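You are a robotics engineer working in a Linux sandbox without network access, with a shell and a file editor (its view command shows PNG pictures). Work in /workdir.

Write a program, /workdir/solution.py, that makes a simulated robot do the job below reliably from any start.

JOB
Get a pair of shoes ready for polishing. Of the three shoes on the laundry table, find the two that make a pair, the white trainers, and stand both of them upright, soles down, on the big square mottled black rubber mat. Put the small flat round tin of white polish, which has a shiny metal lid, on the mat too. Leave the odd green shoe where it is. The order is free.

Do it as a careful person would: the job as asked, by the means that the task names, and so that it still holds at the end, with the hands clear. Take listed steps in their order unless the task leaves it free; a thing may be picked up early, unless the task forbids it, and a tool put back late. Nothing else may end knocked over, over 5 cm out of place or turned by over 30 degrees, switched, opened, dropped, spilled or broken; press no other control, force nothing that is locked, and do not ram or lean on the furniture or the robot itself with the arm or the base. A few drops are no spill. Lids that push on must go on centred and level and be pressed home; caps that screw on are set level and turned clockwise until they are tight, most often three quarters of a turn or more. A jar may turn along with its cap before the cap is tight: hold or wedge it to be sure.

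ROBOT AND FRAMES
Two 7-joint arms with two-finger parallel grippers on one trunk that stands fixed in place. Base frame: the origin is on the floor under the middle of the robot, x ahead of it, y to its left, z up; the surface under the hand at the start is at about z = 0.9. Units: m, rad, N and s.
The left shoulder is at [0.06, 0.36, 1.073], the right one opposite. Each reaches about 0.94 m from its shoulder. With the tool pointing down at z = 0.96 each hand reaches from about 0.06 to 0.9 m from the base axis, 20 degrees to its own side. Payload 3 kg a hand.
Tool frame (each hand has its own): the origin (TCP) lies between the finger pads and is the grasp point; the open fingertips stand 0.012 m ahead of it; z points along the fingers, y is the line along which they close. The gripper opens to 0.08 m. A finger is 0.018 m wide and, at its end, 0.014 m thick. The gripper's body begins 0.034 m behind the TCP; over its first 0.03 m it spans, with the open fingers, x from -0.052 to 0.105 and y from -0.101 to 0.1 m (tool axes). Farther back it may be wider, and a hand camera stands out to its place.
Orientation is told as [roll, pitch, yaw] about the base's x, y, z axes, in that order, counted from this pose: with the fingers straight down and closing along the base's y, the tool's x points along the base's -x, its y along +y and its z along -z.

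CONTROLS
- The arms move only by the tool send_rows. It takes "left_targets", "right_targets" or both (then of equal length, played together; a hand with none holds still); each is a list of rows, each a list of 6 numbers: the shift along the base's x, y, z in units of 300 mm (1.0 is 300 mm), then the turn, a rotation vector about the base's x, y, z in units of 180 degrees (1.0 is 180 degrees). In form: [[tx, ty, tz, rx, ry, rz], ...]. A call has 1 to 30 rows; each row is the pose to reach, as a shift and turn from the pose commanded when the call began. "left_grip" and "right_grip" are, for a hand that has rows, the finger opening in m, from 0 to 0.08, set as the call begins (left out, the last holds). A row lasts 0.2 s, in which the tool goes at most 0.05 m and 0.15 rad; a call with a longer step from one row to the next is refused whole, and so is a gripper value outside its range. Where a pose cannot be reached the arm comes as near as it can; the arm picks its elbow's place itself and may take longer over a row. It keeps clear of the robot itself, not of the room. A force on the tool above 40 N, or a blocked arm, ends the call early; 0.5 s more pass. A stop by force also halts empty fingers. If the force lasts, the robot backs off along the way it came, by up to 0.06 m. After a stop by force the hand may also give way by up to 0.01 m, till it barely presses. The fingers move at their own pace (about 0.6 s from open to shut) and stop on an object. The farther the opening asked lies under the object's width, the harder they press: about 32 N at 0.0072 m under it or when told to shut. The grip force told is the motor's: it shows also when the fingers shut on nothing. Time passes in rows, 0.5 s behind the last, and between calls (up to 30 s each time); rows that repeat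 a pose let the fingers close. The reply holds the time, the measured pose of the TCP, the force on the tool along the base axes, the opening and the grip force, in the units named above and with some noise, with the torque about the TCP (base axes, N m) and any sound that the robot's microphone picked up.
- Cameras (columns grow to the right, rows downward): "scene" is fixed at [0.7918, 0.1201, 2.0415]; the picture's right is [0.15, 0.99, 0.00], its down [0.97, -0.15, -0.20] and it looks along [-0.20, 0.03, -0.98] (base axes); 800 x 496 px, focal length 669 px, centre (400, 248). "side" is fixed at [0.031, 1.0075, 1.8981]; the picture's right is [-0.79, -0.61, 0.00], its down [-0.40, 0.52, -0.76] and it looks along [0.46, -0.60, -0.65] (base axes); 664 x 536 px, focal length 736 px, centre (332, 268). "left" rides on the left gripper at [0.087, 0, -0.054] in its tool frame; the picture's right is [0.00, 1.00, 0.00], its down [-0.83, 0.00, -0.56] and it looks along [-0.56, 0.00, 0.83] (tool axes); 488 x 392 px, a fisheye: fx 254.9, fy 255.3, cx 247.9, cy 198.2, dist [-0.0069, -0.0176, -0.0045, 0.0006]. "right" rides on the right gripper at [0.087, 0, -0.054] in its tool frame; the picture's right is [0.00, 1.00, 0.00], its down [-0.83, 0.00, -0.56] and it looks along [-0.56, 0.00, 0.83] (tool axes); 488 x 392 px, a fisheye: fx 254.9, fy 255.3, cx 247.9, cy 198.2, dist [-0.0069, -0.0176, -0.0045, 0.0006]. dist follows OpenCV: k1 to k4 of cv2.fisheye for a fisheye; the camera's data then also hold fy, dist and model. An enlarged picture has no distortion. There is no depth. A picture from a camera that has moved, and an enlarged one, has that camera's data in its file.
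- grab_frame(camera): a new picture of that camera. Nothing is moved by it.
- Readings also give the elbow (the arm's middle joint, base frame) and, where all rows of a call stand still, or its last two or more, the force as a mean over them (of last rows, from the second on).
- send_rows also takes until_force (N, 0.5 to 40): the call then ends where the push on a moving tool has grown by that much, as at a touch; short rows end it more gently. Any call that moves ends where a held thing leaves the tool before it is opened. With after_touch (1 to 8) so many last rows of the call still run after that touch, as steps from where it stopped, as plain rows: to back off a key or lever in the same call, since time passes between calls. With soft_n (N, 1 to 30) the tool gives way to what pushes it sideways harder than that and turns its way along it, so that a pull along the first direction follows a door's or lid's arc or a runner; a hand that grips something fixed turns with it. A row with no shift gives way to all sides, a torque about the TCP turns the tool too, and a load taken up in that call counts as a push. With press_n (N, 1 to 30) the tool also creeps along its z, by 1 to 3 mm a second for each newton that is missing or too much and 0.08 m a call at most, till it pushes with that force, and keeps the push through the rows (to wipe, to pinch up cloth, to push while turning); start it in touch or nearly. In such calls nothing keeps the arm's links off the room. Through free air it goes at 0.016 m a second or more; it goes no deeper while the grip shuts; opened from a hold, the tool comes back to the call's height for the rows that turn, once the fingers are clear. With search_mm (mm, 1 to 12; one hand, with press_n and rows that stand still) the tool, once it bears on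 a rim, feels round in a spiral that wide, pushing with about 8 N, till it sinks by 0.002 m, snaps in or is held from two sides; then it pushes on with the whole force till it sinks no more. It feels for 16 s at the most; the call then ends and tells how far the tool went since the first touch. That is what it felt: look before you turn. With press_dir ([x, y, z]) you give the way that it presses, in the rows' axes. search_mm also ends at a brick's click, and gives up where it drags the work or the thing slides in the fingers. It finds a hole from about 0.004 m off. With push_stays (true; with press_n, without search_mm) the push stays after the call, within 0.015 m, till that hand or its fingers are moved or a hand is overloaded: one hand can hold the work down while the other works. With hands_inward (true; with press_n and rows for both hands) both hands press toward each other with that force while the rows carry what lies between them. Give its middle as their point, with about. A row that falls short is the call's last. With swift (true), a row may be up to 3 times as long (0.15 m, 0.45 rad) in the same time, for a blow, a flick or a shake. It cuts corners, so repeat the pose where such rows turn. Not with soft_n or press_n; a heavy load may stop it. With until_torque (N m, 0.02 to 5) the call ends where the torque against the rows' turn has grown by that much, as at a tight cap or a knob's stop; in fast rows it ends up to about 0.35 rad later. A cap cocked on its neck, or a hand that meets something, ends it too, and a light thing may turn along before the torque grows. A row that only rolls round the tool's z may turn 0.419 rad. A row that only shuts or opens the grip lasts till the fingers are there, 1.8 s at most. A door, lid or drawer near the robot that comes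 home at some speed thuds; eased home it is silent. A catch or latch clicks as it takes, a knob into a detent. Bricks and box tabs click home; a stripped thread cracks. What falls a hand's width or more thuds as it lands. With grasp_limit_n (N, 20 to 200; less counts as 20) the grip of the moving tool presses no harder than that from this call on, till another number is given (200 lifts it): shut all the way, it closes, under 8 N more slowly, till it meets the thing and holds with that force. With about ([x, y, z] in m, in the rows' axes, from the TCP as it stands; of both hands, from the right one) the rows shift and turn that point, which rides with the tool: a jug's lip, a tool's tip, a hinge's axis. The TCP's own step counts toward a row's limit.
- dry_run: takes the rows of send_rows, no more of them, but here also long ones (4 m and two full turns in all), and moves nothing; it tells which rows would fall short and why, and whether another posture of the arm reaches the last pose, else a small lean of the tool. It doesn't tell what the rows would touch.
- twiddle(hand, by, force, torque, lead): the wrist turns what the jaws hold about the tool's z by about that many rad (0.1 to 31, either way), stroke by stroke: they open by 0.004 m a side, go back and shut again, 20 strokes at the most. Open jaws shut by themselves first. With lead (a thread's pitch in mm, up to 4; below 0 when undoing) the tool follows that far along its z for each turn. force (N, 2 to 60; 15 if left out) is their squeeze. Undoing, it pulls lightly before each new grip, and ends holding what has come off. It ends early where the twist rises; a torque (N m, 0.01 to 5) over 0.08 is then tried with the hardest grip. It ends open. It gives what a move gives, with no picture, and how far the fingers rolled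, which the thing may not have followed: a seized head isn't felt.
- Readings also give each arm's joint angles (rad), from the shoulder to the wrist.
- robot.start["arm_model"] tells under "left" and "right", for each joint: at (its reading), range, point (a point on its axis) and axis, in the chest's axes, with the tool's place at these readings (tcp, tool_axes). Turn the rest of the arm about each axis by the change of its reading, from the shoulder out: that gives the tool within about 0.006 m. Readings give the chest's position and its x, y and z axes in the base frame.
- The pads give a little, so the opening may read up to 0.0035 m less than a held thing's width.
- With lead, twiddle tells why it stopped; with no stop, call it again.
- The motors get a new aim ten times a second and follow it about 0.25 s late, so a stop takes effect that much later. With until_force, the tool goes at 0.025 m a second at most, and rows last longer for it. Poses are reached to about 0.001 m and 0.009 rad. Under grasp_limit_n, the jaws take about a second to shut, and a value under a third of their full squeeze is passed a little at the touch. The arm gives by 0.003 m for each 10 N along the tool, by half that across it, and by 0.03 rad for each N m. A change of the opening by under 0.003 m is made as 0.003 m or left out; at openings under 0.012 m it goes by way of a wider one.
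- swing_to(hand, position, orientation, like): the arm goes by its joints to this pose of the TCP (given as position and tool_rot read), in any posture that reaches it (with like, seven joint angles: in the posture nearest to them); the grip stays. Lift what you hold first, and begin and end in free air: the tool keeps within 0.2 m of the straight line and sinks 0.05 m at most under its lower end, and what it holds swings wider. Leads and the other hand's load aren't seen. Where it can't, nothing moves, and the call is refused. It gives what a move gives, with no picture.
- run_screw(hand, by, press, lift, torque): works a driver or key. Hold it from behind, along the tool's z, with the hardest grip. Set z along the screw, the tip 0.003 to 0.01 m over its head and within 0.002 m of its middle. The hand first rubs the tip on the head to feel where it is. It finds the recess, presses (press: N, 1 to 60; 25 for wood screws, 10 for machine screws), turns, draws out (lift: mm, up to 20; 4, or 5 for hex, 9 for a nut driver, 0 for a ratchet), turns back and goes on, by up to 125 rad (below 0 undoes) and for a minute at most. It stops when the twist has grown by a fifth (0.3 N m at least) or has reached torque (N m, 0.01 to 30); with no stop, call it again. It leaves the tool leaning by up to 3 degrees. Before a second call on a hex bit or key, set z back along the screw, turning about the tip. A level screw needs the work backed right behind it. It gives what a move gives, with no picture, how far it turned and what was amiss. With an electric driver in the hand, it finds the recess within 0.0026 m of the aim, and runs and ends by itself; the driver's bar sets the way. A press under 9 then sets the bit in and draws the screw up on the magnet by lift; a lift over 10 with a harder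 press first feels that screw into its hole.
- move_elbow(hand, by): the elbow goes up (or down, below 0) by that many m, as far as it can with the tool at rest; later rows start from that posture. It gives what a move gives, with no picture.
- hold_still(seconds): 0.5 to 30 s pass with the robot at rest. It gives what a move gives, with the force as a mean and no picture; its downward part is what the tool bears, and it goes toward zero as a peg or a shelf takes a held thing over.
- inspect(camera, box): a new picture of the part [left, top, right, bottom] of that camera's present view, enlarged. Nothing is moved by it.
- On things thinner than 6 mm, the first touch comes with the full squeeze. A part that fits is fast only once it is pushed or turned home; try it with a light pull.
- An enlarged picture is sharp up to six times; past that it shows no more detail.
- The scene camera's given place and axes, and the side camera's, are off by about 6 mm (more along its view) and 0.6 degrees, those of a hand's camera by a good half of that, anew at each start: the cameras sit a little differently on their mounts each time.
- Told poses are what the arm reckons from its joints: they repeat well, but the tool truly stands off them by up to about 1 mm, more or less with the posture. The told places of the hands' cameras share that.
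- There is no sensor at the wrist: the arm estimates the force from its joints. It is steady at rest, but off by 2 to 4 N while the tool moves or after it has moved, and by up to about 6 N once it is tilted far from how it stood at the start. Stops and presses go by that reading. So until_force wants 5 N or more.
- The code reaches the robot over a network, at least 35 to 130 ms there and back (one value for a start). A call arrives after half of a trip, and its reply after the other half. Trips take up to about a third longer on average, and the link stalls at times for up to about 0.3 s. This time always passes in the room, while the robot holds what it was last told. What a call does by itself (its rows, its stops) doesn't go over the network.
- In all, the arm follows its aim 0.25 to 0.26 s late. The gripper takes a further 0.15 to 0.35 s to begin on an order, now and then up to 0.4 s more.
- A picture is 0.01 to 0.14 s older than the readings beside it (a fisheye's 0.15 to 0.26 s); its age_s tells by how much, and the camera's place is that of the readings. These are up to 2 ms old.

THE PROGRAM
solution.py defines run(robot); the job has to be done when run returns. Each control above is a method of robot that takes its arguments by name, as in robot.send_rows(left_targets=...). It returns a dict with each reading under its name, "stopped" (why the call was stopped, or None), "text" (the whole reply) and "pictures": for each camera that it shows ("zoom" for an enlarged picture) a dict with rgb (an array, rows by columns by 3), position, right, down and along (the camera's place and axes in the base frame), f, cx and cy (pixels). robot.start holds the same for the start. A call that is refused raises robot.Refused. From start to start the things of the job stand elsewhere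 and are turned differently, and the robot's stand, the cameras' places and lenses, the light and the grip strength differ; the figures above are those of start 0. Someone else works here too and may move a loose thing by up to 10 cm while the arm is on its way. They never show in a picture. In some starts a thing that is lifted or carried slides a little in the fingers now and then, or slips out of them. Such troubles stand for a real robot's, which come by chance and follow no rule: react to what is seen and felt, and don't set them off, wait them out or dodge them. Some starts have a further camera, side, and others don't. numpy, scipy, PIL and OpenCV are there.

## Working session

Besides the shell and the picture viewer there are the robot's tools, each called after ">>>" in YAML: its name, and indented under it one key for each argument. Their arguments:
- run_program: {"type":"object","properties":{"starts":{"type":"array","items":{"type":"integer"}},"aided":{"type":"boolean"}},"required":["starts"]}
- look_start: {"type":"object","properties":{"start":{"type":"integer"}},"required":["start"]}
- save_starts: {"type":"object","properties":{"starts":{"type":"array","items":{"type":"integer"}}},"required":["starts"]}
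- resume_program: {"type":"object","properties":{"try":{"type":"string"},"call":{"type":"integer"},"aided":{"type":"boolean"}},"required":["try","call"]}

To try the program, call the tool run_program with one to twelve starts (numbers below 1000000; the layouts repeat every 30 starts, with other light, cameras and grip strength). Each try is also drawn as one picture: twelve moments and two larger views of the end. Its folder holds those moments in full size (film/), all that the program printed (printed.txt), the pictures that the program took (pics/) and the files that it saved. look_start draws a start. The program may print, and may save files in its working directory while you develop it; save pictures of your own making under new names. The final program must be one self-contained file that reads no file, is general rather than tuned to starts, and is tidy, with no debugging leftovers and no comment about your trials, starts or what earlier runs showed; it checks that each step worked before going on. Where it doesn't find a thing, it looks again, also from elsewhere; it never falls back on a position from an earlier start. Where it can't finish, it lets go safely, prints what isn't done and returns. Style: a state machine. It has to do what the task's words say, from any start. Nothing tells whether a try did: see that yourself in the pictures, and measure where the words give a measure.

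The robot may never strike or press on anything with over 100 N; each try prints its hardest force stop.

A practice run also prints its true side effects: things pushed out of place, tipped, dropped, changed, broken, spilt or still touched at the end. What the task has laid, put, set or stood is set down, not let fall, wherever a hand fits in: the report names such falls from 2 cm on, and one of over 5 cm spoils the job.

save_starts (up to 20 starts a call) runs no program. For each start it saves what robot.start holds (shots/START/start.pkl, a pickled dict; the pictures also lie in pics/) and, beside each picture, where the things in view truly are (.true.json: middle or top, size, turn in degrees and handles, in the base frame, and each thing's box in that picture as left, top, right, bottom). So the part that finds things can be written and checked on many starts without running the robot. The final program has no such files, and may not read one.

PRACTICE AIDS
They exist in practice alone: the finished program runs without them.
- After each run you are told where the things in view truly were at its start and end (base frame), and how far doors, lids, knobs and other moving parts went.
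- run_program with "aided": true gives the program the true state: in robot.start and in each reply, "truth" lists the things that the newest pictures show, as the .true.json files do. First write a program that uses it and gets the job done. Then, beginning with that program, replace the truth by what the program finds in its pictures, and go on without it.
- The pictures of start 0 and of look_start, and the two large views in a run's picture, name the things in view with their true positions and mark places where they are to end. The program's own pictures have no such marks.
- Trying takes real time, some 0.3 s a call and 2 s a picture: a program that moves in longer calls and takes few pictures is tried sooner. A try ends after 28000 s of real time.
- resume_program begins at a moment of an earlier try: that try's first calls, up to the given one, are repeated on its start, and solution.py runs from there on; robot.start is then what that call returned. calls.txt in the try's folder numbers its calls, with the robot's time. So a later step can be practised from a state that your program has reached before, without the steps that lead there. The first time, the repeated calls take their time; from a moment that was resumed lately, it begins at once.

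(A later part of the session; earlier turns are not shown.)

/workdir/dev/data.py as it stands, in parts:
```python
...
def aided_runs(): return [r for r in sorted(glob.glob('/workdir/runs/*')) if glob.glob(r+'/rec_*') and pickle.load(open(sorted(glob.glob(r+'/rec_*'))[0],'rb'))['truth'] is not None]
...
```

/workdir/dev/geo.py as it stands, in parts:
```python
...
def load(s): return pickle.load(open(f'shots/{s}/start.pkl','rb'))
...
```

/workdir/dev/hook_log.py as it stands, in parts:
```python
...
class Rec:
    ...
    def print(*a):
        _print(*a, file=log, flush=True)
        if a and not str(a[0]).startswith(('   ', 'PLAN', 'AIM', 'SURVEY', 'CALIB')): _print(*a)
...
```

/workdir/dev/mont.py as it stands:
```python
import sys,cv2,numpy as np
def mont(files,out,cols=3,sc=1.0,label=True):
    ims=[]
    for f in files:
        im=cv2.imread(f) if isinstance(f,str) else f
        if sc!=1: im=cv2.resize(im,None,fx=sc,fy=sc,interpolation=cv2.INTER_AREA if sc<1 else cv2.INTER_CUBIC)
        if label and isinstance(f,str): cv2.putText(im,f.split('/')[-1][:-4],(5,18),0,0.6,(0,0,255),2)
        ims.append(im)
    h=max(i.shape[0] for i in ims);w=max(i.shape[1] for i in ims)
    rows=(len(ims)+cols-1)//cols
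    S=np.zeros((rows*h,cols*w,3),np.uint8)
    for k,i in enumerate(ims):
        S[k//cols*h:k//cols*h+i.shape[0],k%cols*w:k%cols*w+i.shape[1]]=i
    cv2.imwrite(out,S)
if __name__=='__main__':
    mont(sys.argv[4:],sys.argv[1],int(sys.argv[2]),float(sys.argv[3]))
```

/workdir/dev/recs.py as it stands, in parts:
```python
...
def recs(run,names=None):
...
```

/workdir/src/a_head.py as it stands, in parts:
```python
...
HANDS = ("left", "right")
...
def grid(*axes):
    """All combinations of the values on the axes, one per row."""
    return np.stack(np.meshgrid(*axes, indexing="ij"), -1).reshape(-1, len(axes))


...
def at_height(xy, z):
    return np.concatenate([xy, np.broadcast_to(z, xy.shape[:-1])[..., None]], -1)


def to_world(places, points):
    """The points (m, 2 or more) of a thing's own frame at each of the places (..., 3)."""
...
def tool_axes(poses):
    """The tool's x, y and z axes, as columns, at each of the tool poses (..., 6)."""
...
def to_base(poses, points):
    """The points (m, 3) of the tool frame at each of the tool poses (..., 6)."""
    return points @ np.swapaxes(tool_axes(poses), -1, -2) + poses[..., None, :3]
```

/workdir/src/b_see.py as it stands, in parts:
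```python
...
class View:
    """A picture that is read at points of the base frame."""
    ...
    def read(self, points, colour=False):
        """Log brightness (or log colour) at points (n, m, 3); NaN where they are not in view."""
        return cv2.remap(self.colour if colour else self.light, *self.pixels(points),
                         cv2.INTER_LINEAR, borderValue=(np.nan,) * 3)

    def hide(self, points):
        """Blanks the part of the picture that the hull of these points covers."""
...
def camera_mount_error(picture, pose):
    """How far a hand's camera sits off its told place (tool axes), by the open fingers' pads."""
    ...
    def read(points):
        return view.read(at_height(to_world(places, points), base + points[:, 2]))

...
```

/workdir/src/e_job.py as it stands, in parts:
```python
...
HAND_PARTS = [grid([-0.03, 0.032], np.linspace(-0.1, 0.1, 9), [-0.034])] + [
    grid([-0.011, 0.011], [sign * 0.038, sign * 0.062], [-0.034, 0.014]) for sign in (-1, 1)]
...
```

```bash
cd /workdir && cat src/e_job.py dev/hook_aid.py dev/hook_log.py dev/recs.py dev/data.py
```

```text
# ---------------------------------------------------------------- an arm

PARKED = {"left": np.array([0.33, 0.48, 1.16, 0, 0, 0]), "right": np.array([0.33, -0.48, 1.16, 0, 0, 0])}
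TRAVEL_Z = 1.14
ROWS_PER_CALL = 30


class Arm:
    """One arm, with its gripper and its camera."""

    def __init__(self, robot, hand):
        self.robot, self.hand = robot, hand
        self.reply = robot.start
        self.mount_errors = []

    def reading(self, name):
        return self.reply[f"{self.hand}_{name}"]

    @property
    def pose(self):
        return unwrapped(self.hand, [*self.reading("position"), *self.reading("tool_rot")])

    @property
    def opening(self):
        return self.reading("gripper_width")

    def send(self, rows, **options):
        self.reply = self.robot.send_rows(**{f"{self.hand}_targets": rows}, **options)

    def move(self, goal, stride=0.04, **options):
        """Goes straight to a pose. Tells whether it got there without being stopped."""
        count = np.inf
        for _ in range(5):
            if count <= ROWS_PER_CALL:
                break
            start = self.pose
            change = goal - start
            count = int(max(np.linalg.norm(change[:3]), 0.35 * np.linalg.norm(change[3:])) / stride) + 1
            path = np.arange(1, count + 1)[:ROWS_PER_CALL, None] / count * change
            turns = Rotation.from_euler("xyz", start[3:] + path[:, 3:])
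            turns = (turns * Rotation.from_euler("xyz", start[3:]).inv()).as_rotvec()
            self.send(np.hstack([path[:, :3] / 0.3, turns / np.pi]).tolist(), **options)
            if self.reply["stopped"]:
                return False
        return self.is_at(goal)

    def creep(self, goal):
        """Goes slowly toward a pose, until it is there or touches something."""
        return self.move(goal, stride=0.003, until_force=8)

    def is_at(self, pose, within=0.008):
        miss = self.pose - pose
        return np.linalg.norm(miss[:3]) < within and np.linalg.norm(miss[3:]) < 0.06

        self.send([[0.0] * 6] * 5, **{f"{self.hand}_grip": opening})

    def gate(self, pose):
        """A pose high up and nearer to the robot, where the arm may swing freely."""
        return drawn_in(self.hand, np.array([*pose[:2], max(pose[2], TRAVEL_Z), *pose[3:]]), 0.59)

    def swing(self, goal):
        """Goes by the joints to a pose, into the posture with the elbow up."""
        side = 1 if self.hand == "left" else -1
        middle = middle_yaw(self.hand, goal)
        like = [-side * middle - np.pi / 4, 0, 0, 1.8, 0, 1.35, side * (goal[5] - middle) - np.pi / 4]
        try:
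            self.reply = self.robot.swing_to(hand=self.hand, position=goal[:3].tolist(),
                                             orientation=wrap(goal[3:]).tolist(), like=like)
        except self.robot.Refused:
            self.move(goal)

    def travel(self, goal):
        """Goes from one pose above the things to another, by way of their gates."""
        self.go_unless_at(self.gate(self.pose))
        self.swing(self.gate(goal))
        return self.go_unless_at(goal)

    def go_unless_at(self, goal, **options):
        return self.is_at(goal, within=0.004) or self.move(goal, **options)

    def park(self):
        if not self.is_at(PARKED[self.hand], within=0.02):
            self.travel(PARKED[self.hand])

    def view(self):
        """What the hand's camera sees past the open fingers, which also show how it is mounted."""
        picture = self.robot.grab_frame(camera=self.hand)["pictures"][self.hand]
        pose = self.pose
        if len(self.mount_errors) < 5:
            self.mount_errors.append(camera_mount_error(picture, pose)[0])
        view = View(picture, tool_axes(pose) @ np.median(self.mount_errors, axis=0))
        for part in HAND_PARTS:
            view.hide(to_base(pose, part))
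        return view


HAND_PARTS = [grid([-0.03, 0.032], np.linspace(-0.1, 0.1, 9), [-0.034])] + [
    grid([-0.011, 0.011], [sign * 0.038, sign * 0.062], [-0.034, 0.014]) for sign in (-1, 1)]


# ---------------------------------------------------------------- the job

MAX_PICKS = 16
MAX_PLANS = 40


class State(Enum):
    CALIBRATE = auto()
    SURVEY = auto()
    PLAN = auto()
    AIM = auto()
    GRIP = auto()
    CARRY = auto()
    SET_DOWN = auto()
    LET_GO = auto()
    FINISH = auto()


class Job:
    """The state machine. Each state is a method that returns the next state."""

    def __init__(self, robot):
        self.robot = robot
        self.arms = {hand: Arm(robot, hand) for hand in HANDS}
        self.scene_shift = np.zeros(3)
        self.world = None
        self.move = None
        self.failed_grasps = []
        self.plans = self.picks = self.relays = 0

    @property
    def arm(self):
        return self.arms[self.move.grasp.hand]

    def run(self):
        state = State.CALIBRATE
        while state is not None:
            state = getattr(self, state.name.lower())()

    def fixed_view(self, camera):
        picture = self.robot.grab_frame(camera=camera)["pictures"][camera]
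        return View(picture, self.scene_shift if camera == "scene" else np.zeros(3))

    def calibrate(self):
        """Corrects the scene camera's place by the mat, as the right hand's camera sees it."""
        for arm in self.arms.values():
            arm.park()
        mat, _ = find_mat(self.fixed_view("scene"))
        arm = self.arms["right"]
        if arm.travel(drawn_in("right", np.array([mat[0] - 0.2, mat[1], 1.25, 0, 0, 0]), 0.65)):
            (near, near_score), (far, far_score) = (
                find_mat(view) for view in [arm.view(), self.fixed_view("scene")])
            if min(near_score, far_score) > 0.3 and np.linalg.norm((near - far)[:2]) < 0.04:
                self.scene_shift[:2] = (near - far)[:2]
        return State.SURVEY

    def survey(self):
        for arm in self.arms.values():
            arm.park()
        self.world = survey_world(self)
        return State.PLAN

    def undone(self):
        """The names of the things that were not seen on the mat."""
        names = ["trainer", "trainer", "tin"]
        for thing in self.world.things if self.world else []:
            if thing.name in names and self.world.on_mat(thing):
                names.remove(thing.name)
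        return names

    def plan(self):
        self.plans += 1
        if not self.undone() or self.picks >= MAX_PICKS or self.plans > MAX_PLANS:
            return State.FINISH
        self.move = Planner(self.world, self.failed_grasps, self.relays).next_move()
        return State.AIM if self.move else State.FINISH

    def aim(self):
        """Looks at the thing from above, then again from just over it, and follows it."""
        arm, grasp, thing = self.arm, self.move.grasp, self.move.thing
        for other in self.arms.values():
            if other is not arm:
                other.park()
        thing.place = self.move.route[0].copy()
        if not arm.travel(self.overhead(grasp.poses(thing.place, thing.base))):
            return self.setback("the arm did not get over it")
        for last_look in (False, True):
            place = locate(arm.view(), thing)
            if place is None:
                return self.setback("it is no longer there", blame_grasp=False)
            moved = np.linalg.norm((place - thing.place) * [1, 1, 0.1])
            thing.place = place
            hover = grasp.poses(place, thing.base, grasp.entry, grasp.hover)
            if moved > 0.02 or stretch(arm.hand, hover) > MAX_STRETCH + 0.003:
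                self.rise()
                return State.PLAN
            if not arm.move(hover, stride=0.02):
                return self.setback("the arm did not get over it")
        return State.GRIP

    def grip(self):
        arm, grasp, thing = self.arm, self.move.grasp, self.move.thing
        self.picks += 1
        goal = grasp.poses(thing.place, thing.base)
        if grasp.entry:
            if not arm.creep(grasp.poses(thing.place, thing.base, grasp.entry, 0.01)):
                return self.setback("the fingers met something")
        arm.creep(goal)
        if not arm.is_at(goal, within=0.004):
            return self.setback("the fingers met something")
        arm.set_grip(0.0)
        return State.CARRY if self.holding() else self.setback("the grip missed it")

    def holding(self):
        least, greatest = self.move.grasp.widths
        return least < self.arm.opening < greatest

    def carry(self):
        arm, move = self.arm, self.move
        route = np.vstack([move.thing.place, move.route[1:]])
        for pose in move.grasp.poses(route, TABLE_Z + move.height):
            arrived = arm.go_unless_at(pose, stride=0.025)
            if not self.holding():
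                return self.setback("it slipped out of the fingers")
            if not arrived:
                self.note("it could not be carried all the way")
                self.failed_grasps.append(move.grasp)
                break
        self.relays += move.relay
        return State.LET_GO if move.grasp.drags else State.SET_DOWN

    def set_down(self):
        """Lowers the thing until it is felt to stand."""
        pose = self.arm.pose
        pose[2] = TABLE_Z + self.move.grasp.height - 0.006
        self.arm.creep(pose)
        return State.LET_GO

    def let_go(self):
        self.arm.set_grip(OPEN)
        self.rise()
        return State.SURVEY

    def overhead(self, pose):
        """The pose over this one from which the hand's camera sees a whole thing."""
        return drawn_in(self.arm.hand, np.array([*pose[:2], 1.08, *pose[3:]]), MAX_STRETCH - 0.015)

    def rise(self):
        """Takes the open fingers straight up off the thing, and on to a safe height."""
        pose = self.arm.pose
        clear = TABLE_Z + MAT_THICKNESS + self.move.grasp.height + self.move.grasp.hover
        if pose[2] < clear - 0.01:
            self.arm.move(np.array([*pose[:2], clear, *pose[3:]]), stride=0.015)
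        self.arm.move(self.overhead(pose))

    def note(self, trouble):
        print(f"{self.move.thing.name}: {trouble}")

    def setback(self, trouble, blame_grasp=True):
        self.note(trouble)
        if blame_grasp:
            self.failed_grasps.append(self.move.grasp)
        return State.LET_GO

    def finish(self):
        for arm in self.arms.values():
            arm.park()
        undone = self.undone()
        print("Not on the mat: " + ", ".join(undone) if undone else "Both trainers and the tin are on the mat.")
        return None


def run(robot):
    Job(robot).run()
def _truth_things():
    return [(_N[t['name']], np.r_[t['centre'][:2], np.radians(t['yaw'])]) for t in REC.truth if t['name'] in _N and 'size' in t]
def survey_world(job):
    view = job.fixed_view('scene'); T = _truth_things()
    if len(T) < 5:
        print('   truth lacks something in the scene view'); job.fixed_view('side')
        T += [(n, p) for n, p in _truth_things() if not any(n == m and np.hypot(*(p - q)[:2]) < 0.02 for m, q in T)]
    mat = [p for n, p in T if n == 'mat'][0]; mat[2] = wrap(4 * mat[2]) / 4
    things = [Thing(n, p) for n, p in T if n != 'mat']
    for t in things: t.base = float(base_under(mat, t.place, t.outline))
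    return World(mat, things, *map_table(view, mat, things))
def locate(view, thing):
    c = [p for n, p in _truth_things() if n == thing.name]
    if not c: return None
    p = min(c, key=lambda p: np.hypot(*(p - thing.place)[:2]))
    if np.hypot(*(p - thing.place)[:2]) > 0.06: return None
    p[2] = thing.place[2] + (0 if thing.is_tin else wrap(p[2] - thing.place[2]))
    return p


# ================= development hooks
import pickle, time
np.set_printoptions(precision=3, suppress=True, linewidth=200)
_N = {'trainer': 'trainer', 'white polish tin': 'tin', 'garden clog': 'odd', 'rubber mat': 'mat'}
class Rec:
    def __init__(s, r):
        s.r = r; s.start = r.start; s.Refused = r.Refused; s.last = r.start; s.n = 0; s.truth = None; s.seen = {}
        s.note(r.start)
    def note(s, rep):
        if 'truth' in rep:
            T = rep['truth']
            if isinstance(T, dict): T = T.get('things', T)
            s.truth = T
    def send_rows(s, **k):
        rep = s.r.send_rows(**k); s.last = rep; s.n += 1
        h = 'left' if 'left_targets' in k else 'right'
        if rep['stopped'] or 'until_force' in k or rep[h + '_gripper_width'] < 0.078:
            print(f"   #{s.n} t={rep['clock']:.1f} {h}", rep[h + '_position'], rep[h + '_tool_rot'], 'w', rep[h + '_gripper_width'], 'F', rep[h + '_wrist_force'], 'T', rep[h + '_torque'], (rep['stopped'] or '').replace('the force on the tool changed by as much as was asked','TOUCH').replace('the commanded pose','cp')[:150])
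        if 'sound' in rep['text'].lower() or 'thud' in rep['text'].lower(): print('   SOUND', [l for l in rep['text'].splitlines() if 'sound' in l.lower() or 'thud' in l.lower()])
        return rep
    def swing_to(s, **k):
        try: rep = s.r.swing_to(**k)
        except s.r.Refused as e:
            print('   SWING REFUSED', k, e); raise
        s.last = rep; s.n += 1
        print(f"   #{s.n} t={rep['clock']:.1f} swing", k['hand'], rep[k['hand'] + '_joint angles'], rep['stopped'] or '')
        return rep
    def _pic(s, rep, name):
        s.n += 1; s.note(rep)
        if 'truth' in rep:
            now = [f"{_N[t['name']]}{np.array(t['centre'])}{t.get('yaw')}/{t.get('tilt')}" for t in s.truth if t['name'] in _N and 'centre' in t]
            print(f'   #{s.n} pic {name}', *[x for x in now if x not in s.seen]); s.seen.update(dict.fromkeys(now))
        d = {k: v for k, v in s.last.items() if k not in ('pictures', 'truth', 'text', 'arm_model')}
        pic = {k: v for k, v in next(iter(rep['pictures'].values())).items() if k != 'rgb'}
        pickle.dump(dict(n=s.n, name=name, pic=pic, truth=s.truth if 'truth' in rep else None, last=d), open(f'rec_{s.n:03d}_{name}.pkl', 'wb'))
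        return rep
    def grab_frame(s, camera): return s._pic(s.r.grab_frame(camera=camera), camera)
    def inspect(s, **k): return s._pic(s.r.inspect(**k), 'zoom')
    def __getattr__(s, name): return getattr(s.r, name)
_move = Arm.move
def _logged_move(self, goal, *a, **k):
    ok = _move(self, goal, *a, **k)
    if not ok and not self.reply['stopped']: print('   SHORT', goal, self.pose, repr(self.reply['text']))
    return ok
Arm.move = _logged_move
def _traced(name):
    f = getattr(Job, name)
    def g(self):
        r = f(self)
        if name == 'plan' and r == State.AIM:
            m = self.move; G = m.grasp
            print(f'PLAN {m.thing.name} {G.hand} turn {G.turn:.0f} p {G.pitch:.2f} r {G.roll:.2f} drag {G.drags} h {m.height} relay {m.relay} cost {m.cost:.1f}', *m.route)
        elif name == 'survey' and self.world: print('SURVEY mat', self.world.mat, *[f'{t.name}{t.place}' for t in self.world.things])
        elif name == 'calibrate': print('CALIB', self.scene_shift)
        elif name == 'aim': print('AIM', self.move.thing.place, r.name)
        return r
    setattr(Job, name, g)
for _s in State: _traced(_s.name.lower())
_print = print
def run(robot):
    global REC, print
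    log = open('log.txt', 'w')
    def print(*a):
        _print(*a, file=log, flush=True)
        if a and not str(a[0]).startswith(('   ', 'PLAN', 'AIM', 'SURVEY', 'CALIB')): _print(*a)
    REC = Rec(robot)
    Job(REC).run()
import sys,glob,pickle,os; sys.path.insert(0,'/workdir/dev')
from mont import mont
exec(''.join(open(f).read() for f in sorted(glob.glob('/workdir/src/*.py'))))
np.set_printoptions(precision=3,suppress=True,linewidth=200)
N={'trainer':'trainer','white polish tin':'tin','garden clog':'odd','rubber mat':'mat'}
def recs(run,names=None):
    R=sorted(glob.glob(f'{run}/rec_*.pkl')); P=[p for p in sorted(glob.glob(f'{run}/pics/*.png')) if not os.path.basename(p).startswith('000')]
    if len(R)!=len(P): print('MISMATCH',run,len(R),len(P))
    for r,p in zip(R,P):
        d=pickle.load(open(r,'rb'))
        if names and d['name'] not in names: continue
        assert d['name'] in p,(r,p)
        d['file']=p; d['pic']['rgb']=cv2.imread(p)[:,:,::-1].copy()
        d['T']=[(N[t['name']],np.r_[t['centre'][:2],np.radians(t['yaw'])],t['foot_top_z'][0],t['tilt']) for t in d['truth'] or [] if t['name'] in N and 'size' in t]
        yield d
def overlay(v,tb,cl,label=''):
    im=np.clip(np.exp(np.nan_to_num(v.read(map_points(.9),True)))-16,0,255).astype(np.uint8)[:,:,::-1].copy()
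    im[cl<0]=im[cl<0]//2+np.uint8([0,0,127]); im[abs(tb)<0.005]=(255,0,0)
    im=np.ascontiguousarray(im[::-1,::-1]); cv2.putText(im,label,(5,25),0,0.6,(0,255,255),2); return im
from recs import *
def aided_runs(): return [r for r in sorted(glob.glob('/workdir/runs/*')) if glob.glob(r+'/rec_*') and pickle.load(open(sorted(glob.glob(r+'/rec_*'))[0],'rb'))['truth'] is not None]
def closeups(runs=None):
    out=[]
    for run in runs or aided_runs():
        cache=run+'/mount.pkl'; errs=pickle.load(open(cache,'rb')) if os.path.exists(cache) else None
        D=list(recs(run,['left','right']))
        for d in D:
            h=d['name']; d['pose']=np.r_[d['last'][h+'_position'],d['last'][h+'_tool_rot']]
        if errs is None:
            errs=[camera_mount_error(d['pic'],d['pose']) for d in D]; pickle.dump(errs,open(cache,'wb'))
        for d,e in zip(D,errs):
            d['err']=e; d['mount']=np.median([x[0] for q,x in zip(D,errs) if q['name']==d['name']],axis=0); d['run']=run[14:]
            if d['pose'][2]>1.15: continue
            n,p,z,tilt=min([t for t in d['T'] if t[0] in('tin','trainer')],key=lambda t:np.hypot(*(t[1][:2]-d['pose'][:2])))
            d.update(kind=n,place=p,base=z,tilt=tilt)
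            if np.hypot(*(p[:2]-d['pose'][:2]))<0.08: out.append(d)
    return out
def view_of(d):
    v=View(d['pic'],tool_axes(d['pose'])@d['mount'])
    for part in HAND_PARTS: v.hide(to_base(d['pose'],part))
    return v
```

```bash
cd /workdir && cat dev/t10.py dev/mont.py dev/t1.py dev/geo.py dev/t7.py dev/t9.py; cat shots/0/pics/000_scene.true.json 2>/dev/null | head -c 2500; ls shots/0 shots/0/pics
```

```text
from data import *
D=closeups(); print(len(D))
E=np.array([d['err'][0]-d['mount'] for d in D])*1e3; print('mount scatter',E.std(0),abs(E).max(0),'min score',min(d['err'][1] for d in D))
ims=[]
S=[d for d in D if d['kind']=='trainer']
for d in S[::9][:8]+S[5::9][:4]:
    v=view_of(d); im=d['pic']['rgb'][:,:,::-1].copy(); im[np.isnan(v.light)]//=2
    c=collar(32,0); u,w=v.pixels(at_height(to_world(d['place'],c),d['base']+c[:,2]))
    for a,b in zip(u,w): cv2.circle(im,(int(round(a)),int(round(b))),1,(0,0,255),-1)
    ims.append(im)
mont(ims,'dev/m.png',4)
import sys,cv2,numpy as np
def mont(files,out,cols=3,sc=1.0,label=True):
    ims=[]
    for f in files:
        im=cv2.imread(f) if isinstance(f,str) else f
        if sc!=1: im=cv2.resize(im,None,fx=sc,fy=sc,interpolation=cv2.INTER_AREA if sc<1 else cv2.INTER_CUBIC)
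        if label and isinstance(f,str): cv2.putText(im,f.split('/')[-1][:-4],(5,18),0,0.6,(0,0,255),2)
        ims.append(im)
    h=max(i.shape[0] for i in ims);w=max(i.shape[1] for i in ims)
    rows=(len(ims)+cols-1)//cols
    S=np.zeros((rows*h,cols*w,3),np.uint8)
    for k,i in enumerate(ims):
        S[k//cols*h:k//cols*h+i.shape[0],k%cols*w:k%cols*w+i.shape[1]]=i
    cv2.imwrite(out,S)
if __name__=='__main__':
    mont(sys.argv[4:],sys.argv[1],int(sys.argv[2]),float(sys.argv[3]))
import sys,time; sys.path.insert(0,'dev')
from geo import load,truth
exec(open('src/a_head.py').read()+open('src/b_see.py').read())
import pickle
offs=pickle.load(open('dev/offs.pkl','rb'))
np.set_printoptions(precision=2,suppress=True,linewidth=200)
for s in range(20):
    d=load(s); T=truth(s)
    out=[]
    for i,h in enumerate(HANDS):
        e,v=camera_mount_error(d['pictures'][h],np.r_[d[h+'_position'],d[h+'_tool_rot']])
        out.append(f'{(e-offs[2*s+i])*1e3} {v:.2f}')
    v=View(d['pictures']['scene']); t0=time.time()
    m,sc=find_mat(v); tm=[t for t in T if t['name']=='rubber mat'][0]
    bias=m[:2]-tm['centre'][:2]
    print(s,*out,'mat',bias*1e3,'%.1f'%np.degrees(wrap(4*(m[2]-np.radians(tm['yaw'])))/4),'%.2f'%sc,'%.1fs'%(time.time()-t0))
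    t0=time.time()
    P=grid(np.arange(.42,1.1,.008),np.arange(-.65,.8,.008),np.radians(np.arange(0,360,10)))
    f=lambda p:trainer_score(v,p,TABLE_Z)
    R=sorted([climb(f,p,[.003,.003,.04],3) for p in peaks(P,rate(f,P),6,0.06)],key=lambda r:-r[1])
    def who(p):
        t=min(T,key=lambda t:np.hypot(*(p[:2]-bias-t['centre'][:2]))); e=p[:2]-bias-t['centre'][:2]
        return f"{t['name'][:7]}({e[0]*1e3:.0f},{e[1]*1e3:.0f},{np.degrees(wrap(p[2]-np.radians(t['yaw']))):.0f})" if np.hypot(*e)<0.03 else f'-({p[0]:.2f},{p[1]:.2f})'
    print('     ',*[f'{who(p)}:{x:.2f}' for p,x in R[:5]],'%.1fs'%(time.time()-t0)); t0=time.time()
    P=grid(np.arange(.42,1.1,.003),np.arange(-.65,.8,.003),[0.])
    f=lambda p:tin_score(v,p,TABLE_Z)
    R=sorted([climb(f,p,[.001,.001,0],3) for p in peaks(P,rate(f,P),6,0.05)],key=lambda r:-r[1])
    print('     ',*[f'{who(p)}:{x:.2f}' for p,x in R[:4]],'%.1fs'%(time.time()-t0))
import numpy as np,cv2,pickle,json,glob
from scipy.spatial.transform import Rotation as Rot
DOWN=np.diag([-1.,1.,-1.])
def project(p,P,off=0):
    d=P-(np.array(p['position'])+off)
    x=d@np.array(p['right']);y=d@np.array(p['down']);z=d@np.array(p['along'])
    if p.get('model')=='fisheye':
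        r=np.hypot(x,y)+1e-9; th=np.arctan2(r,z); k=p['dist']; t2=th*th
        s=th*(1+t2*(k[0]+t2*(k[1]+t2*(k[2]+t2*k[3]))))/r
    else: s=1/z
    return p['cx']+p['f']*x*s, p['cy']+p.get('fy',p['f'])*y*s
def warp(p,P,off=0,img=None):
    u,v=project(p,P,off)
    return cv2.remap(p['rgb'] if img is None else img,(u-0.5).astype(np.float32),(v-0.5).astype(np.float32),cv2.INTER_LINEAR)
def load(s): return pickle.load(open(f'shots/{s}/start.pkl','rb'))
def truth(s):
    th={}
    for f in sorted(glob.glob(f'shots/{s}/pics/*.true.json')):
        for t in json.load(open(f))['things']:
            if 'size' in t: th[(t['name'],tuple(t['centre']))]=t
    return list(th.values())
from recs import *
ims=[]
for run in sys.argv[1:]:
    d=list(recs(run,['scene']))[2]; v=View(d['pic'])
    T=d['T']; mat=[p for n,p,_,_ in T if n=='mat'][0]; mat[2]=wrap(4*mat[2])/4
    m,_=find_mat(v); v=View(d['pic'],[*(mat-m)[:2],0])
    things=[Thing(n,p) for n,p,_,_ in T if n!='mat']
    ims.append(overlay(v,*map_table(v,mat,things),run[-11:]))
mont(ims,'dev/m.png',4,1 if len(ims)>4 else 1.8)
import glob,pickle,sys,numpy as np
np.set_printoptions(precision=2,suppress=True,linewidth=200)
n=0
for run in sorted(sum((glob.glob(a) for a in sys.argv[1:]),[])):
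    for r in sorted(glob.glob(run+'/rec_*_left.pkl')+glob.glob(run+'/rec_*_right.pkl')):
        d=pickle.load(open(r,'rb')); h=d['name']; L=d['last']; q=np.array(L[h+'_joint angles']); n+=1
        if abs(q[2])>0.7 or abs(q[0])>1.5 or L[h+'_elbow'][2]<1.2: print(r[5:],q,L[h+'_elbow'],L[h+'_position'],L[h+'_tool_rot'])
print(n)
{"time_s": 0.0, "things": [{"name": "white polish tin", "centre": [0.587, 0.478, 0.912], "size": [0.072, 0.068, 0.025], "yaw": -3.0, "tilt": 0, "foot_top_z": [0.9, 0.925], "box": [568, 211, 615, 252]}, {"name": "rubber mat", "centre": [0.672, -0.182, 0.904], "size": [0.42, 0.41, 0.008], "yaw": 90.0, "tilt": 0, "foot_top_z": [0.9, 0.908], "box": [85, 202, 358, 483]}, {"name": "trainer", "centre": [0.556, 0.208, 0.945], "size": [0.265, 0.089, 0.09], "yaw": 111.0, "tilt": 0, "foot_top_z": [0.9, 0.99], "box": [363, 189, 505, 281]}, {"name": "trainer", "centre": [0.748, 0.345, 0.945], "size": [0.265, 0.089, 0.09], "yaw": -102.0, "tilt": 0, "foot_top_z": [0.9, 0.99], "box": [452, 305, 628, 361]}, {"name": "garden clog", "centre": [0.662, 0.577, 0.945], "size": [0.265, 0.089, 0.09], "yaw": 177.0, "tilt": 0, "foot_top_z": [0.9, 0.99], "box": [624, 186, 706, 344]}]}shots/0:
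pics
start.pkl

shots/0/pics:
000_left.json
000_left.png
000_left.true.json
000_right.json
000_right.png
000_right.true.json
000_scene.json
000_scene.png
000_scene.true.json
000_side.json
000_side.png
000_side.true.json
```

View /workdir/dev/m.png

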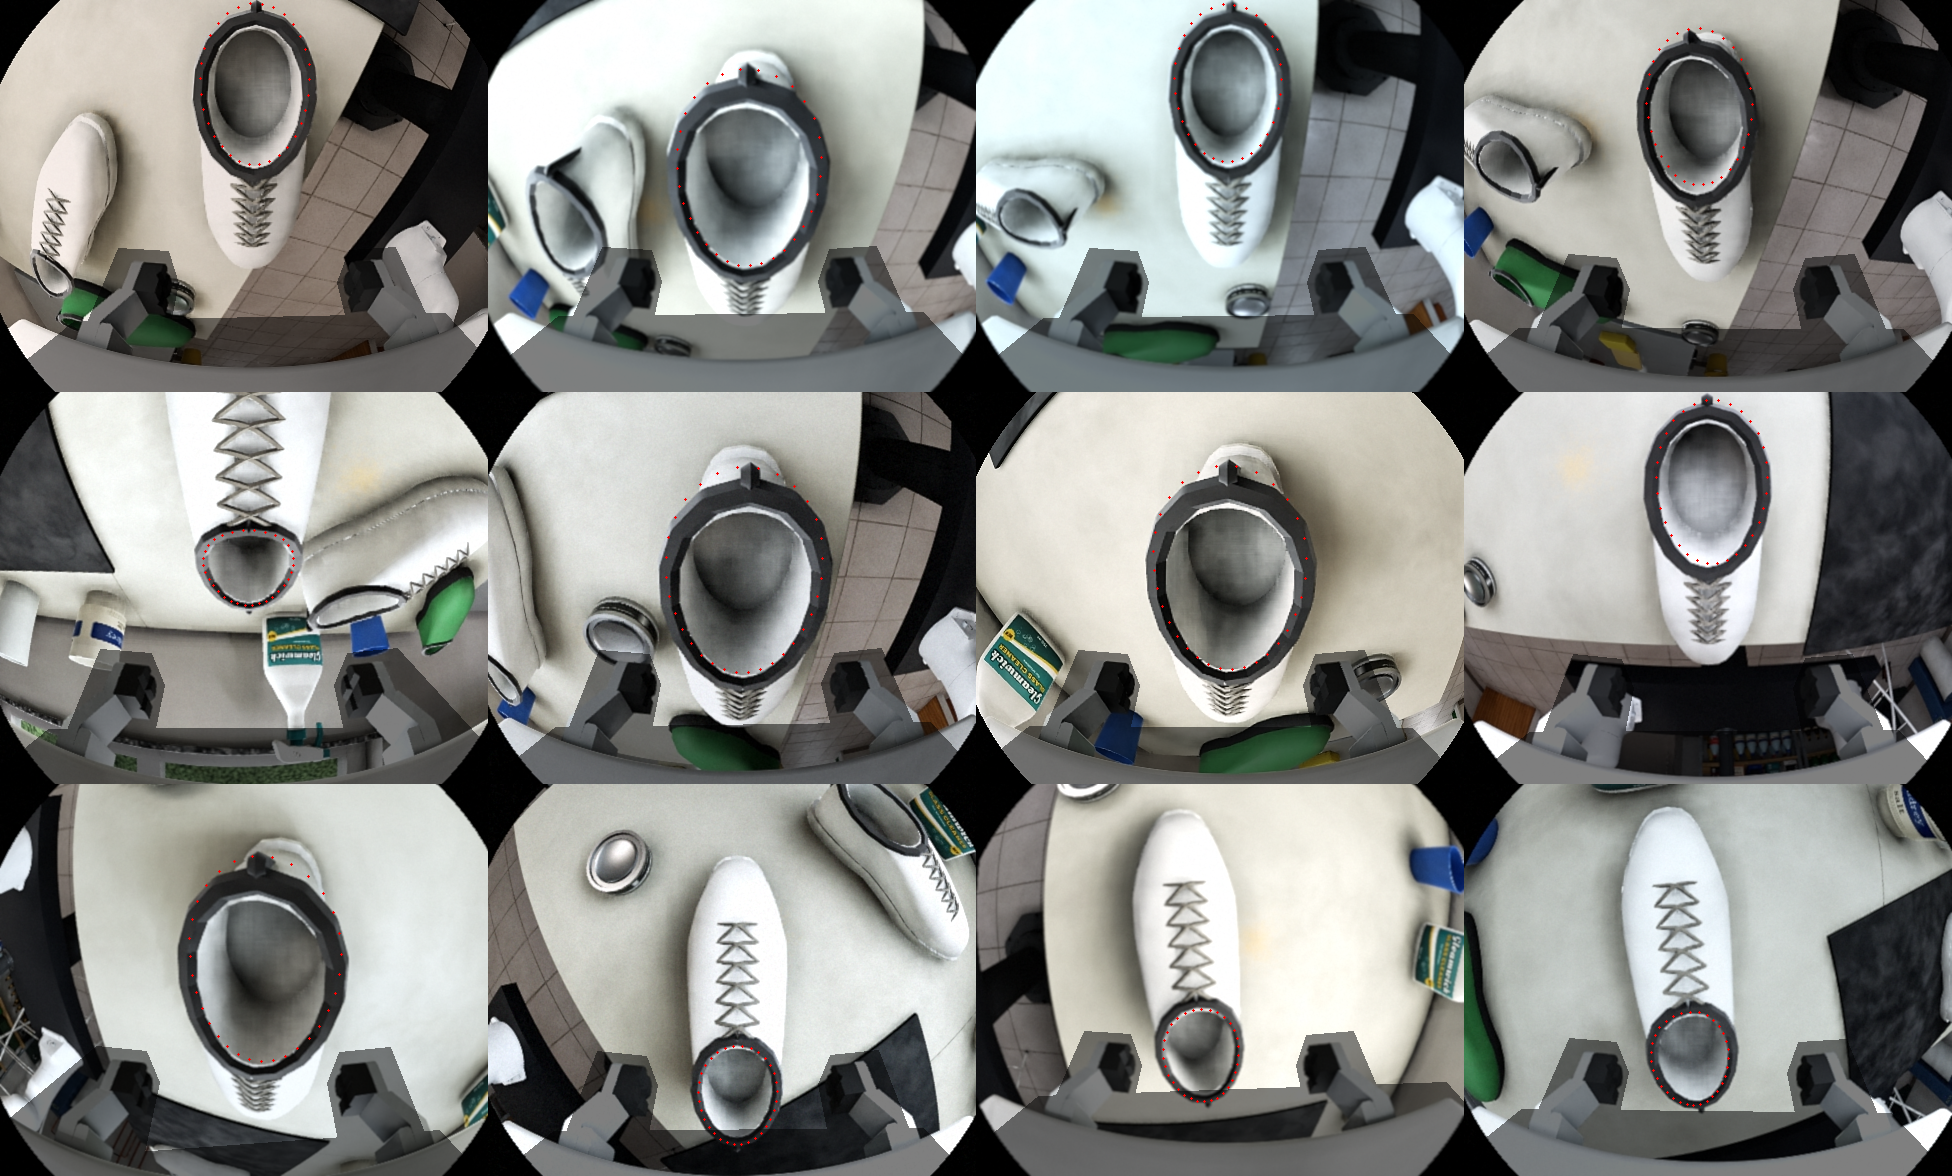

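View /workdir/start0/pics/000_scene.png

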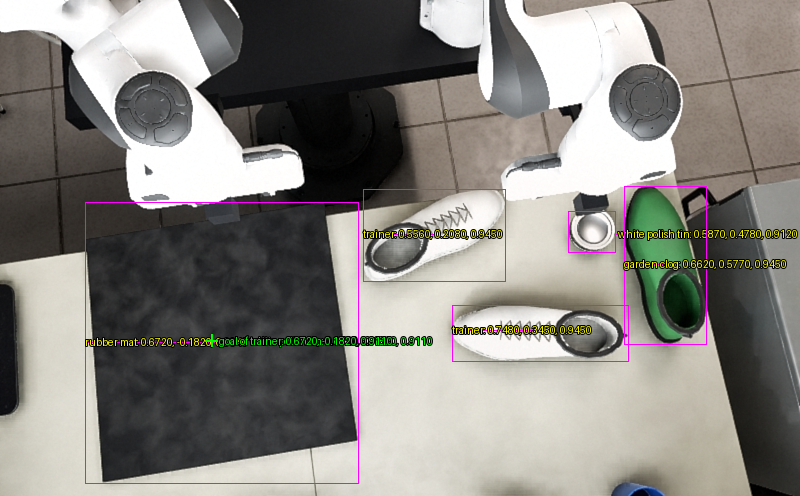

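```bash
cd /workdir && export OMP_NUM_THREADS=1 && cat > dev/t11.py <<'E'
from data import *
from geo import load
for run in aided_runs():
    errs=pickle.load(open(run+'/mount.pkl','rb')); D=list(recs(run,['left','right']))
    s=int(run.split('start')[1]); S=load(s)
    for h in HANDS:
        e0,v0=camera_mount_error(S['pictures'][h],np.r_[S[h+'_position'],S[h+'_tool_rot']])
        E=[(e,v) for d,(e,v) in zip(D,errs) if d['name']==h]
        print(run[14:],h[0],(e0*1e3).round(1),'%.2f'%v0,'|',*['%.1f/%.1f'%(np.linalg.norm(e-e0)*1e3,v) for e,v in E])
E
python3 dev/t11.py
```

```text
007_start0 l [-1.1  1.5  6.8] 1.04 | 0.6/0.9 0.7/0.9 0.8/1.0 0.5/1.0 0.3/0.9 0.5/0.9 1.4/0.7 2.0/0.7
007_start0 r [-0.1 -4.9 -3.3] 1.31 | 0.3/1.4 2.6/0.7 1.7/0.7
007_start16 l [ 3.5 -1.6  4.2] 1.27 | 0.5/1.1 0.2/1.1
007_start16 r [-0.9  4.5 -7.8] 1.37 | 0.3/1.4
008_start1 l [-3.8 -1.4  4.5] 1.14 | 0.1/0.8 1.4/0.8 12.9/0.7 1.4/0.8 0.8/1.0 0.7/1.0 1.4/0.7 1.8/0.7
008_start1 r [ 0.9 -3.1 -6.9] 1.00 | 0.2/1.0 3.0/0.5 2.4/0.6
008_start16 l [ 3.5 -1.6  4.2] 1.27 | 1.2/0.6 1.2/0.7 0.5/1.1 0.6/1.1 0.2/1.2 0.1/1.1 0.4/1.0 0.4/0.9 0.9/1.1 1.2/1.0
008_start16 r [-0.9  4.5 -7.8] 1.37 | 0.4/1.4
008_start2 l [ 1.9  2.4 -6.4] 0.93 | 1.9/0.4 2.0/0.5 0.9/0.6 1.6/0.6 0.4/0.9 0.9/0.9
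008_start2 r [-0.1 -1.8 -4. ] 1.02 | 0.2/1.0 1.4/0.6 2.1/0.6 0.6/1.0 0.4/1.1 14.5/0.6 12.7/0.6
008_start3 l [1.4 1.4 0.2] 1.11 | 0.4/1.0 0.3/0.9 9.6/0.5 10.7/0.6 0.4/1.1 0.4/1.1
008_start3 r [-0.6  0.6 -0.2] 1.22 | 0.8/1.3 1.7/0.7 2.2/0.7 1.7/0.8 2.4/0.8
008_start4 l [-2.5 -0.8  0.8] 0.96 | 0.5/0.8 0.6/0.8 0.4/0.9 0.8/0.9
008_start4 r [-4.2  0.   5.2] 1.24 | 0.2/1.1 0.3/1.2 0.4/1.2 0.8/1.2 1.0/1.1
008_start5 l [ 2.6  1.6 -1.8] 1.00 | 1.7/1.1 0.5/1.0
008_start5 r [-2.9  7.4  4.4] 1.09 | 0.4/1.1 1.1/0.7 1.7/0.7 16.5/0.6 2.5/0.5
009_start10 l [-5.1  0.1  5. ] 1.12 | 0.5/0.8 0.8/0.8 0.4/0.9 0.6/0.9
009_start10 r [ 0.8 -3.  -0.2] 1.21 | 0.1/1.2 1.8/0.8 2.1/0.8 16.2/0.6 2.3/0.6
009_start11 l [0.1 1.  2. ] 1.27 | 1.3/0.9 1.5/0.8 1.6/0.8 1.3/0.8 0.6/1.2 0.4/1.1
009_start11 r [ 2.  -1.5 -2.6] 1.30 | 0.1/1.3 10.7/0.6 1.9/0.7
009_start12 l [ 0.9 -5.2  3. ] 1.26 | 1.1/0.8 0.2/0.8 0.5/1.0 0.7/0.9 0.2/1.1 0.3/1.1 1.2/0.8 1.4/0.7 0.9/1.1 0.5/1.1
009_start12 r [ 2.8 -1.   1.5] 1.30 | 0.3/1.2 2.0/0.8 2.0/0.7 13.5/0.7 2.4/0.5 0.4/1.0 0.2/1.0 0.9/1.1 0.4/1.1
009_start3 l [1.4 1.4 0.2] 1.11 | 1.6/0.6 1.9/0.7 0.2/1.1 0.4/1.2
009_start3 r [-0.6  0.6 -0.2] 1.22 | 0.2/1.2 2.1/0.7 2.3/0.7
009_start6 l [-2.8  2.6  1.1] 1.20 | 0.6/1.2 0.5/1.3
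009_start6 r [ 2.9 -1.6 -8.2] 1.22 | 0.3/1.2 1.8/0.7 1.8/0.7 1.8/0.7 2.2/0.7 2.2/0.7 13.4/0.5 2.7/0.4
009_start7 l [ 0.8 -1.4  1.1] 1.11 | 0.8/1.0 0.5/1.0 2.1/0.8 1.9/0.8 0.6/1.1 0.9/1.1
009_start7 r [ 4.8  0.6 -1.8] 1.26 | 0.2/1.3 0.3/1.3 0.5/1.3
009_start8 l [ 1.2  3.5 -3.3] 0.99 | 0.4/0.8 0.4/0.8 0.8/0.8 0.8/0.7 1.1/1.0 0.4/1.0
009_start8 r [-1.2  3.  -0.5] 1.21 | 0.3/1.2 1.4/0.7 1.5/0.8 1.7/0.7 2.0/0.7
009_start9 l [ 0.  -2.6  1. ] 0.96 | 2.0/0.5 2.1/0.6 1.0/0.7 1.4/0.7 0.4/0.9 0.6/0.9
009_start9 r [ 1.9  0.2 -6.9] 1.22 | 0.3/1.2 1.5/0.8 1.9/0.8 1.9/0.8 1.0/0.9
010_start13 l [ 0.2  1.9 -2.1] 1.08 | 0.7/1.0 0.5/1.0 0.3/1.0 0.3/1.0 1.0/0.8 1.3/0.7
010_start13 r [0.1 1.8 2.4] 1.42 | 0.4/1.4 1.8/0.8 1.5/0.8
010_start14 l [-1.5  0.   3.3] 1.10 | 1.0/0.7 1.4/0.7 0.6/1.1 0.3/1.0
010_start14 r [-1.5 -1.8  0. ] 1.11 | 0.6/1.1 1.2/0.6 2.4/0.7
010_start15 l [-0.2 -2.6 -0.4] 1.12 | 0.6/0.9 0.6/0.9 0.7/1.1 0.5/1.1
010_start15 r [-4.9  2.8  1.5] 1.24 | 0.3/1.2 1.5/0.7 2.2/0.7 19.8/0.4 2.1/0.6
010_start17 l [ 2.4 -2.9  0.4] 1.02 | 0.3/0.8 0.6/0.8 0.7/1.0 0.8/1.0
010_start17 r [ 4.2 -1.2 -4.6] 1.02 | 0.4/1.1 1.8/0.6 2.6/0.6
010_start18 l [-0.6  1.1 -2.6] 0.89 | 1.1/0.6 1.0/0.6 1.7/0.6 1.0/0.6 1.0/0.8 0.6/0.8 1.4/0.8 0.6/0.8 0.4/0.9 0.6/0.9
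010_start18 r [-4.6  0.   5.2] 1.33 | 0.1/1.3
010_start19 l [ 4.9  0.8 -3.3] 1.03 | 0.1/1.1 0.5/1.0 0.2/0.9 0.6/0.9 0.5/0.7 0.6/0.7
010_start19 r [ 0.8 -1.5  0.1] 1.21 | 0.0/1.3 2.0/0.8 1.9/0.8
```

```bash
cd /workdir && export OMP_NUM_THREADS=1 && python3 - <<'E'
import re
s=open('dev/data.py').read()
s='''from recs import *
from geo import load
def aided_runs(): return [r for r in sorted(glob.glob('/workdir/runs/*')) if glob.glob(r+'/rec_*') and pickle.load(open(sorted(glob.glob(r+'/rec_*'))[0],'rb'))['truth'] is not None]
def start_pic(run,h):
    import json
    p=json.load(open(f'{run}/pics/000_{h}.json')); p['rgb']=cv2.imread(f'{run}/pics/000_{h}.png')[:,:,::-1].copy(); return p
def mounts(run):
    cache=run+'/mount0.pkl'
    if not os.path.exists(cache):
        S=load(int(run.split('start')[1]))
        pickle.dump({h:camera_mount_error(S['pictures'][h],np.r_[S[h+'_position'],S[h+'_tool_rot']])[0] for h in HANDS},open(cache,'wb'))
    return pickle.load(open(cache,'rb'))
def closeups(runs=None,zmax=1.15):
    out=[]
    for run in runs or aided_runs():
        M=mounts(run)
        for d in recs(run,['left','right']):
            h=d['name']; d['pose']=np.r_[d['last'][h+'_position'],d['last'][h+'_tool_rot']]
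            d['mount']=M[h]; d['run']=run[14:]
            if d['pose'][2]>zmax: continue
            n,p,z,tilt=min([t for t in d['T'] if t[0] in('tin','trainer')],key=lambda t:np.hypot(*(t[1][:2]-d['pose'][:2])))
            d.update(kind=n,place=p,base=z,tilt=tilt)
            if np.hypot(*(p[:2]-d['pose'][:2]))<0.12: out.append(d)
    return out
def view_of(d):
    v=View(d['pic'],tool_axes(d['pose'])@d['mount'])
    for part in HAND_PARTS: v.hide(to_base(d['pose'],part))
    return v
'''
open('dev/data.py','w').write(s)
s=open('src/e_job.py').read()
s=s.replace('''HAND_PARTS = [grid([-0.03, 0.032], np.linspace(-0.1, 0.1, 9), [-0.034])] + [
    grid([-0.011, 0.011], [sign * 0.038, sign * 0.062], [-0.034, 0.014]) for sign in (-1, 1)]
''','''HAND_PARTS = [grid([-0.03, 0.026], [y, y + 0.02], [-0.034]) for y in np.arange(-0.1, 0.09, 0.02)] + [
    grid([-0.011, 0.011], [sign * 0.038, sign * 0.062], [-0.034, 0.014]) for sign in (-1, 1)]
''')
open('src/e_job.py','w').write(s)
E
cat > dev/t12.py <<'E'
from data import *
D=[d for d in closeups() if d['kind']=='trainer' and d['tilt']<2]; print(len(D))
V=[view_of(d) for d in D]
u=np.arange(-0.145,0.145,0.0007); w=np.arange(-0.055,0.055,0.0007)
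UV=grid(w,u)[:,::-1]
ims=[]
for z in (0.05,0.055,0.06,0.065,0.07,0.075,0.08,0.085,0.088,0.091):
    A=np.array([v.read(at_height(to_world(d['place'],UV),d['base']+z).reshape(len(w),len(u),3)) for d,v in zip(D,V)])
    A-=np.nanpercentile(A.reshape(len(A),-1),85,axis=1)[:,None,None]
    m=np.nanmedian(A,0); im=cv2.cvtColor(np.clip(np.exp(np.nan_to_num(m))*230,0,255).astype(np.uint8),cv2.COLOR_GRAY2BGR)
    im=cv2.resize(im,None,fx=2,fy=2,interpolation=cv2.INTER_CUBIC)
    for x in np.arange(-0.14,0.141,0.02):
        c=int((x-u[0])/0.0007*2+1); cv2.line(im,(c,0),(c,10),(0,0,255),1); cv2.putText(im,'%d'%round(x*1e3),(c-10,24),0,0.4,(0,0,255),1)
    for y in np.arange(-0.04,0.041,0.02):
        c=int((y-w[0])/0.0007*2+1); cv2.line(im,(0,c),(10,c),(0,0,255),1)
    cv2.putText(im,str(z),(700,300),0,0.7,(255,0,0),2); ims.append(im)
mont(ims,'dev/m.png',2)
E
python3 -W ignore dev/t12.py
```

```text
129
```

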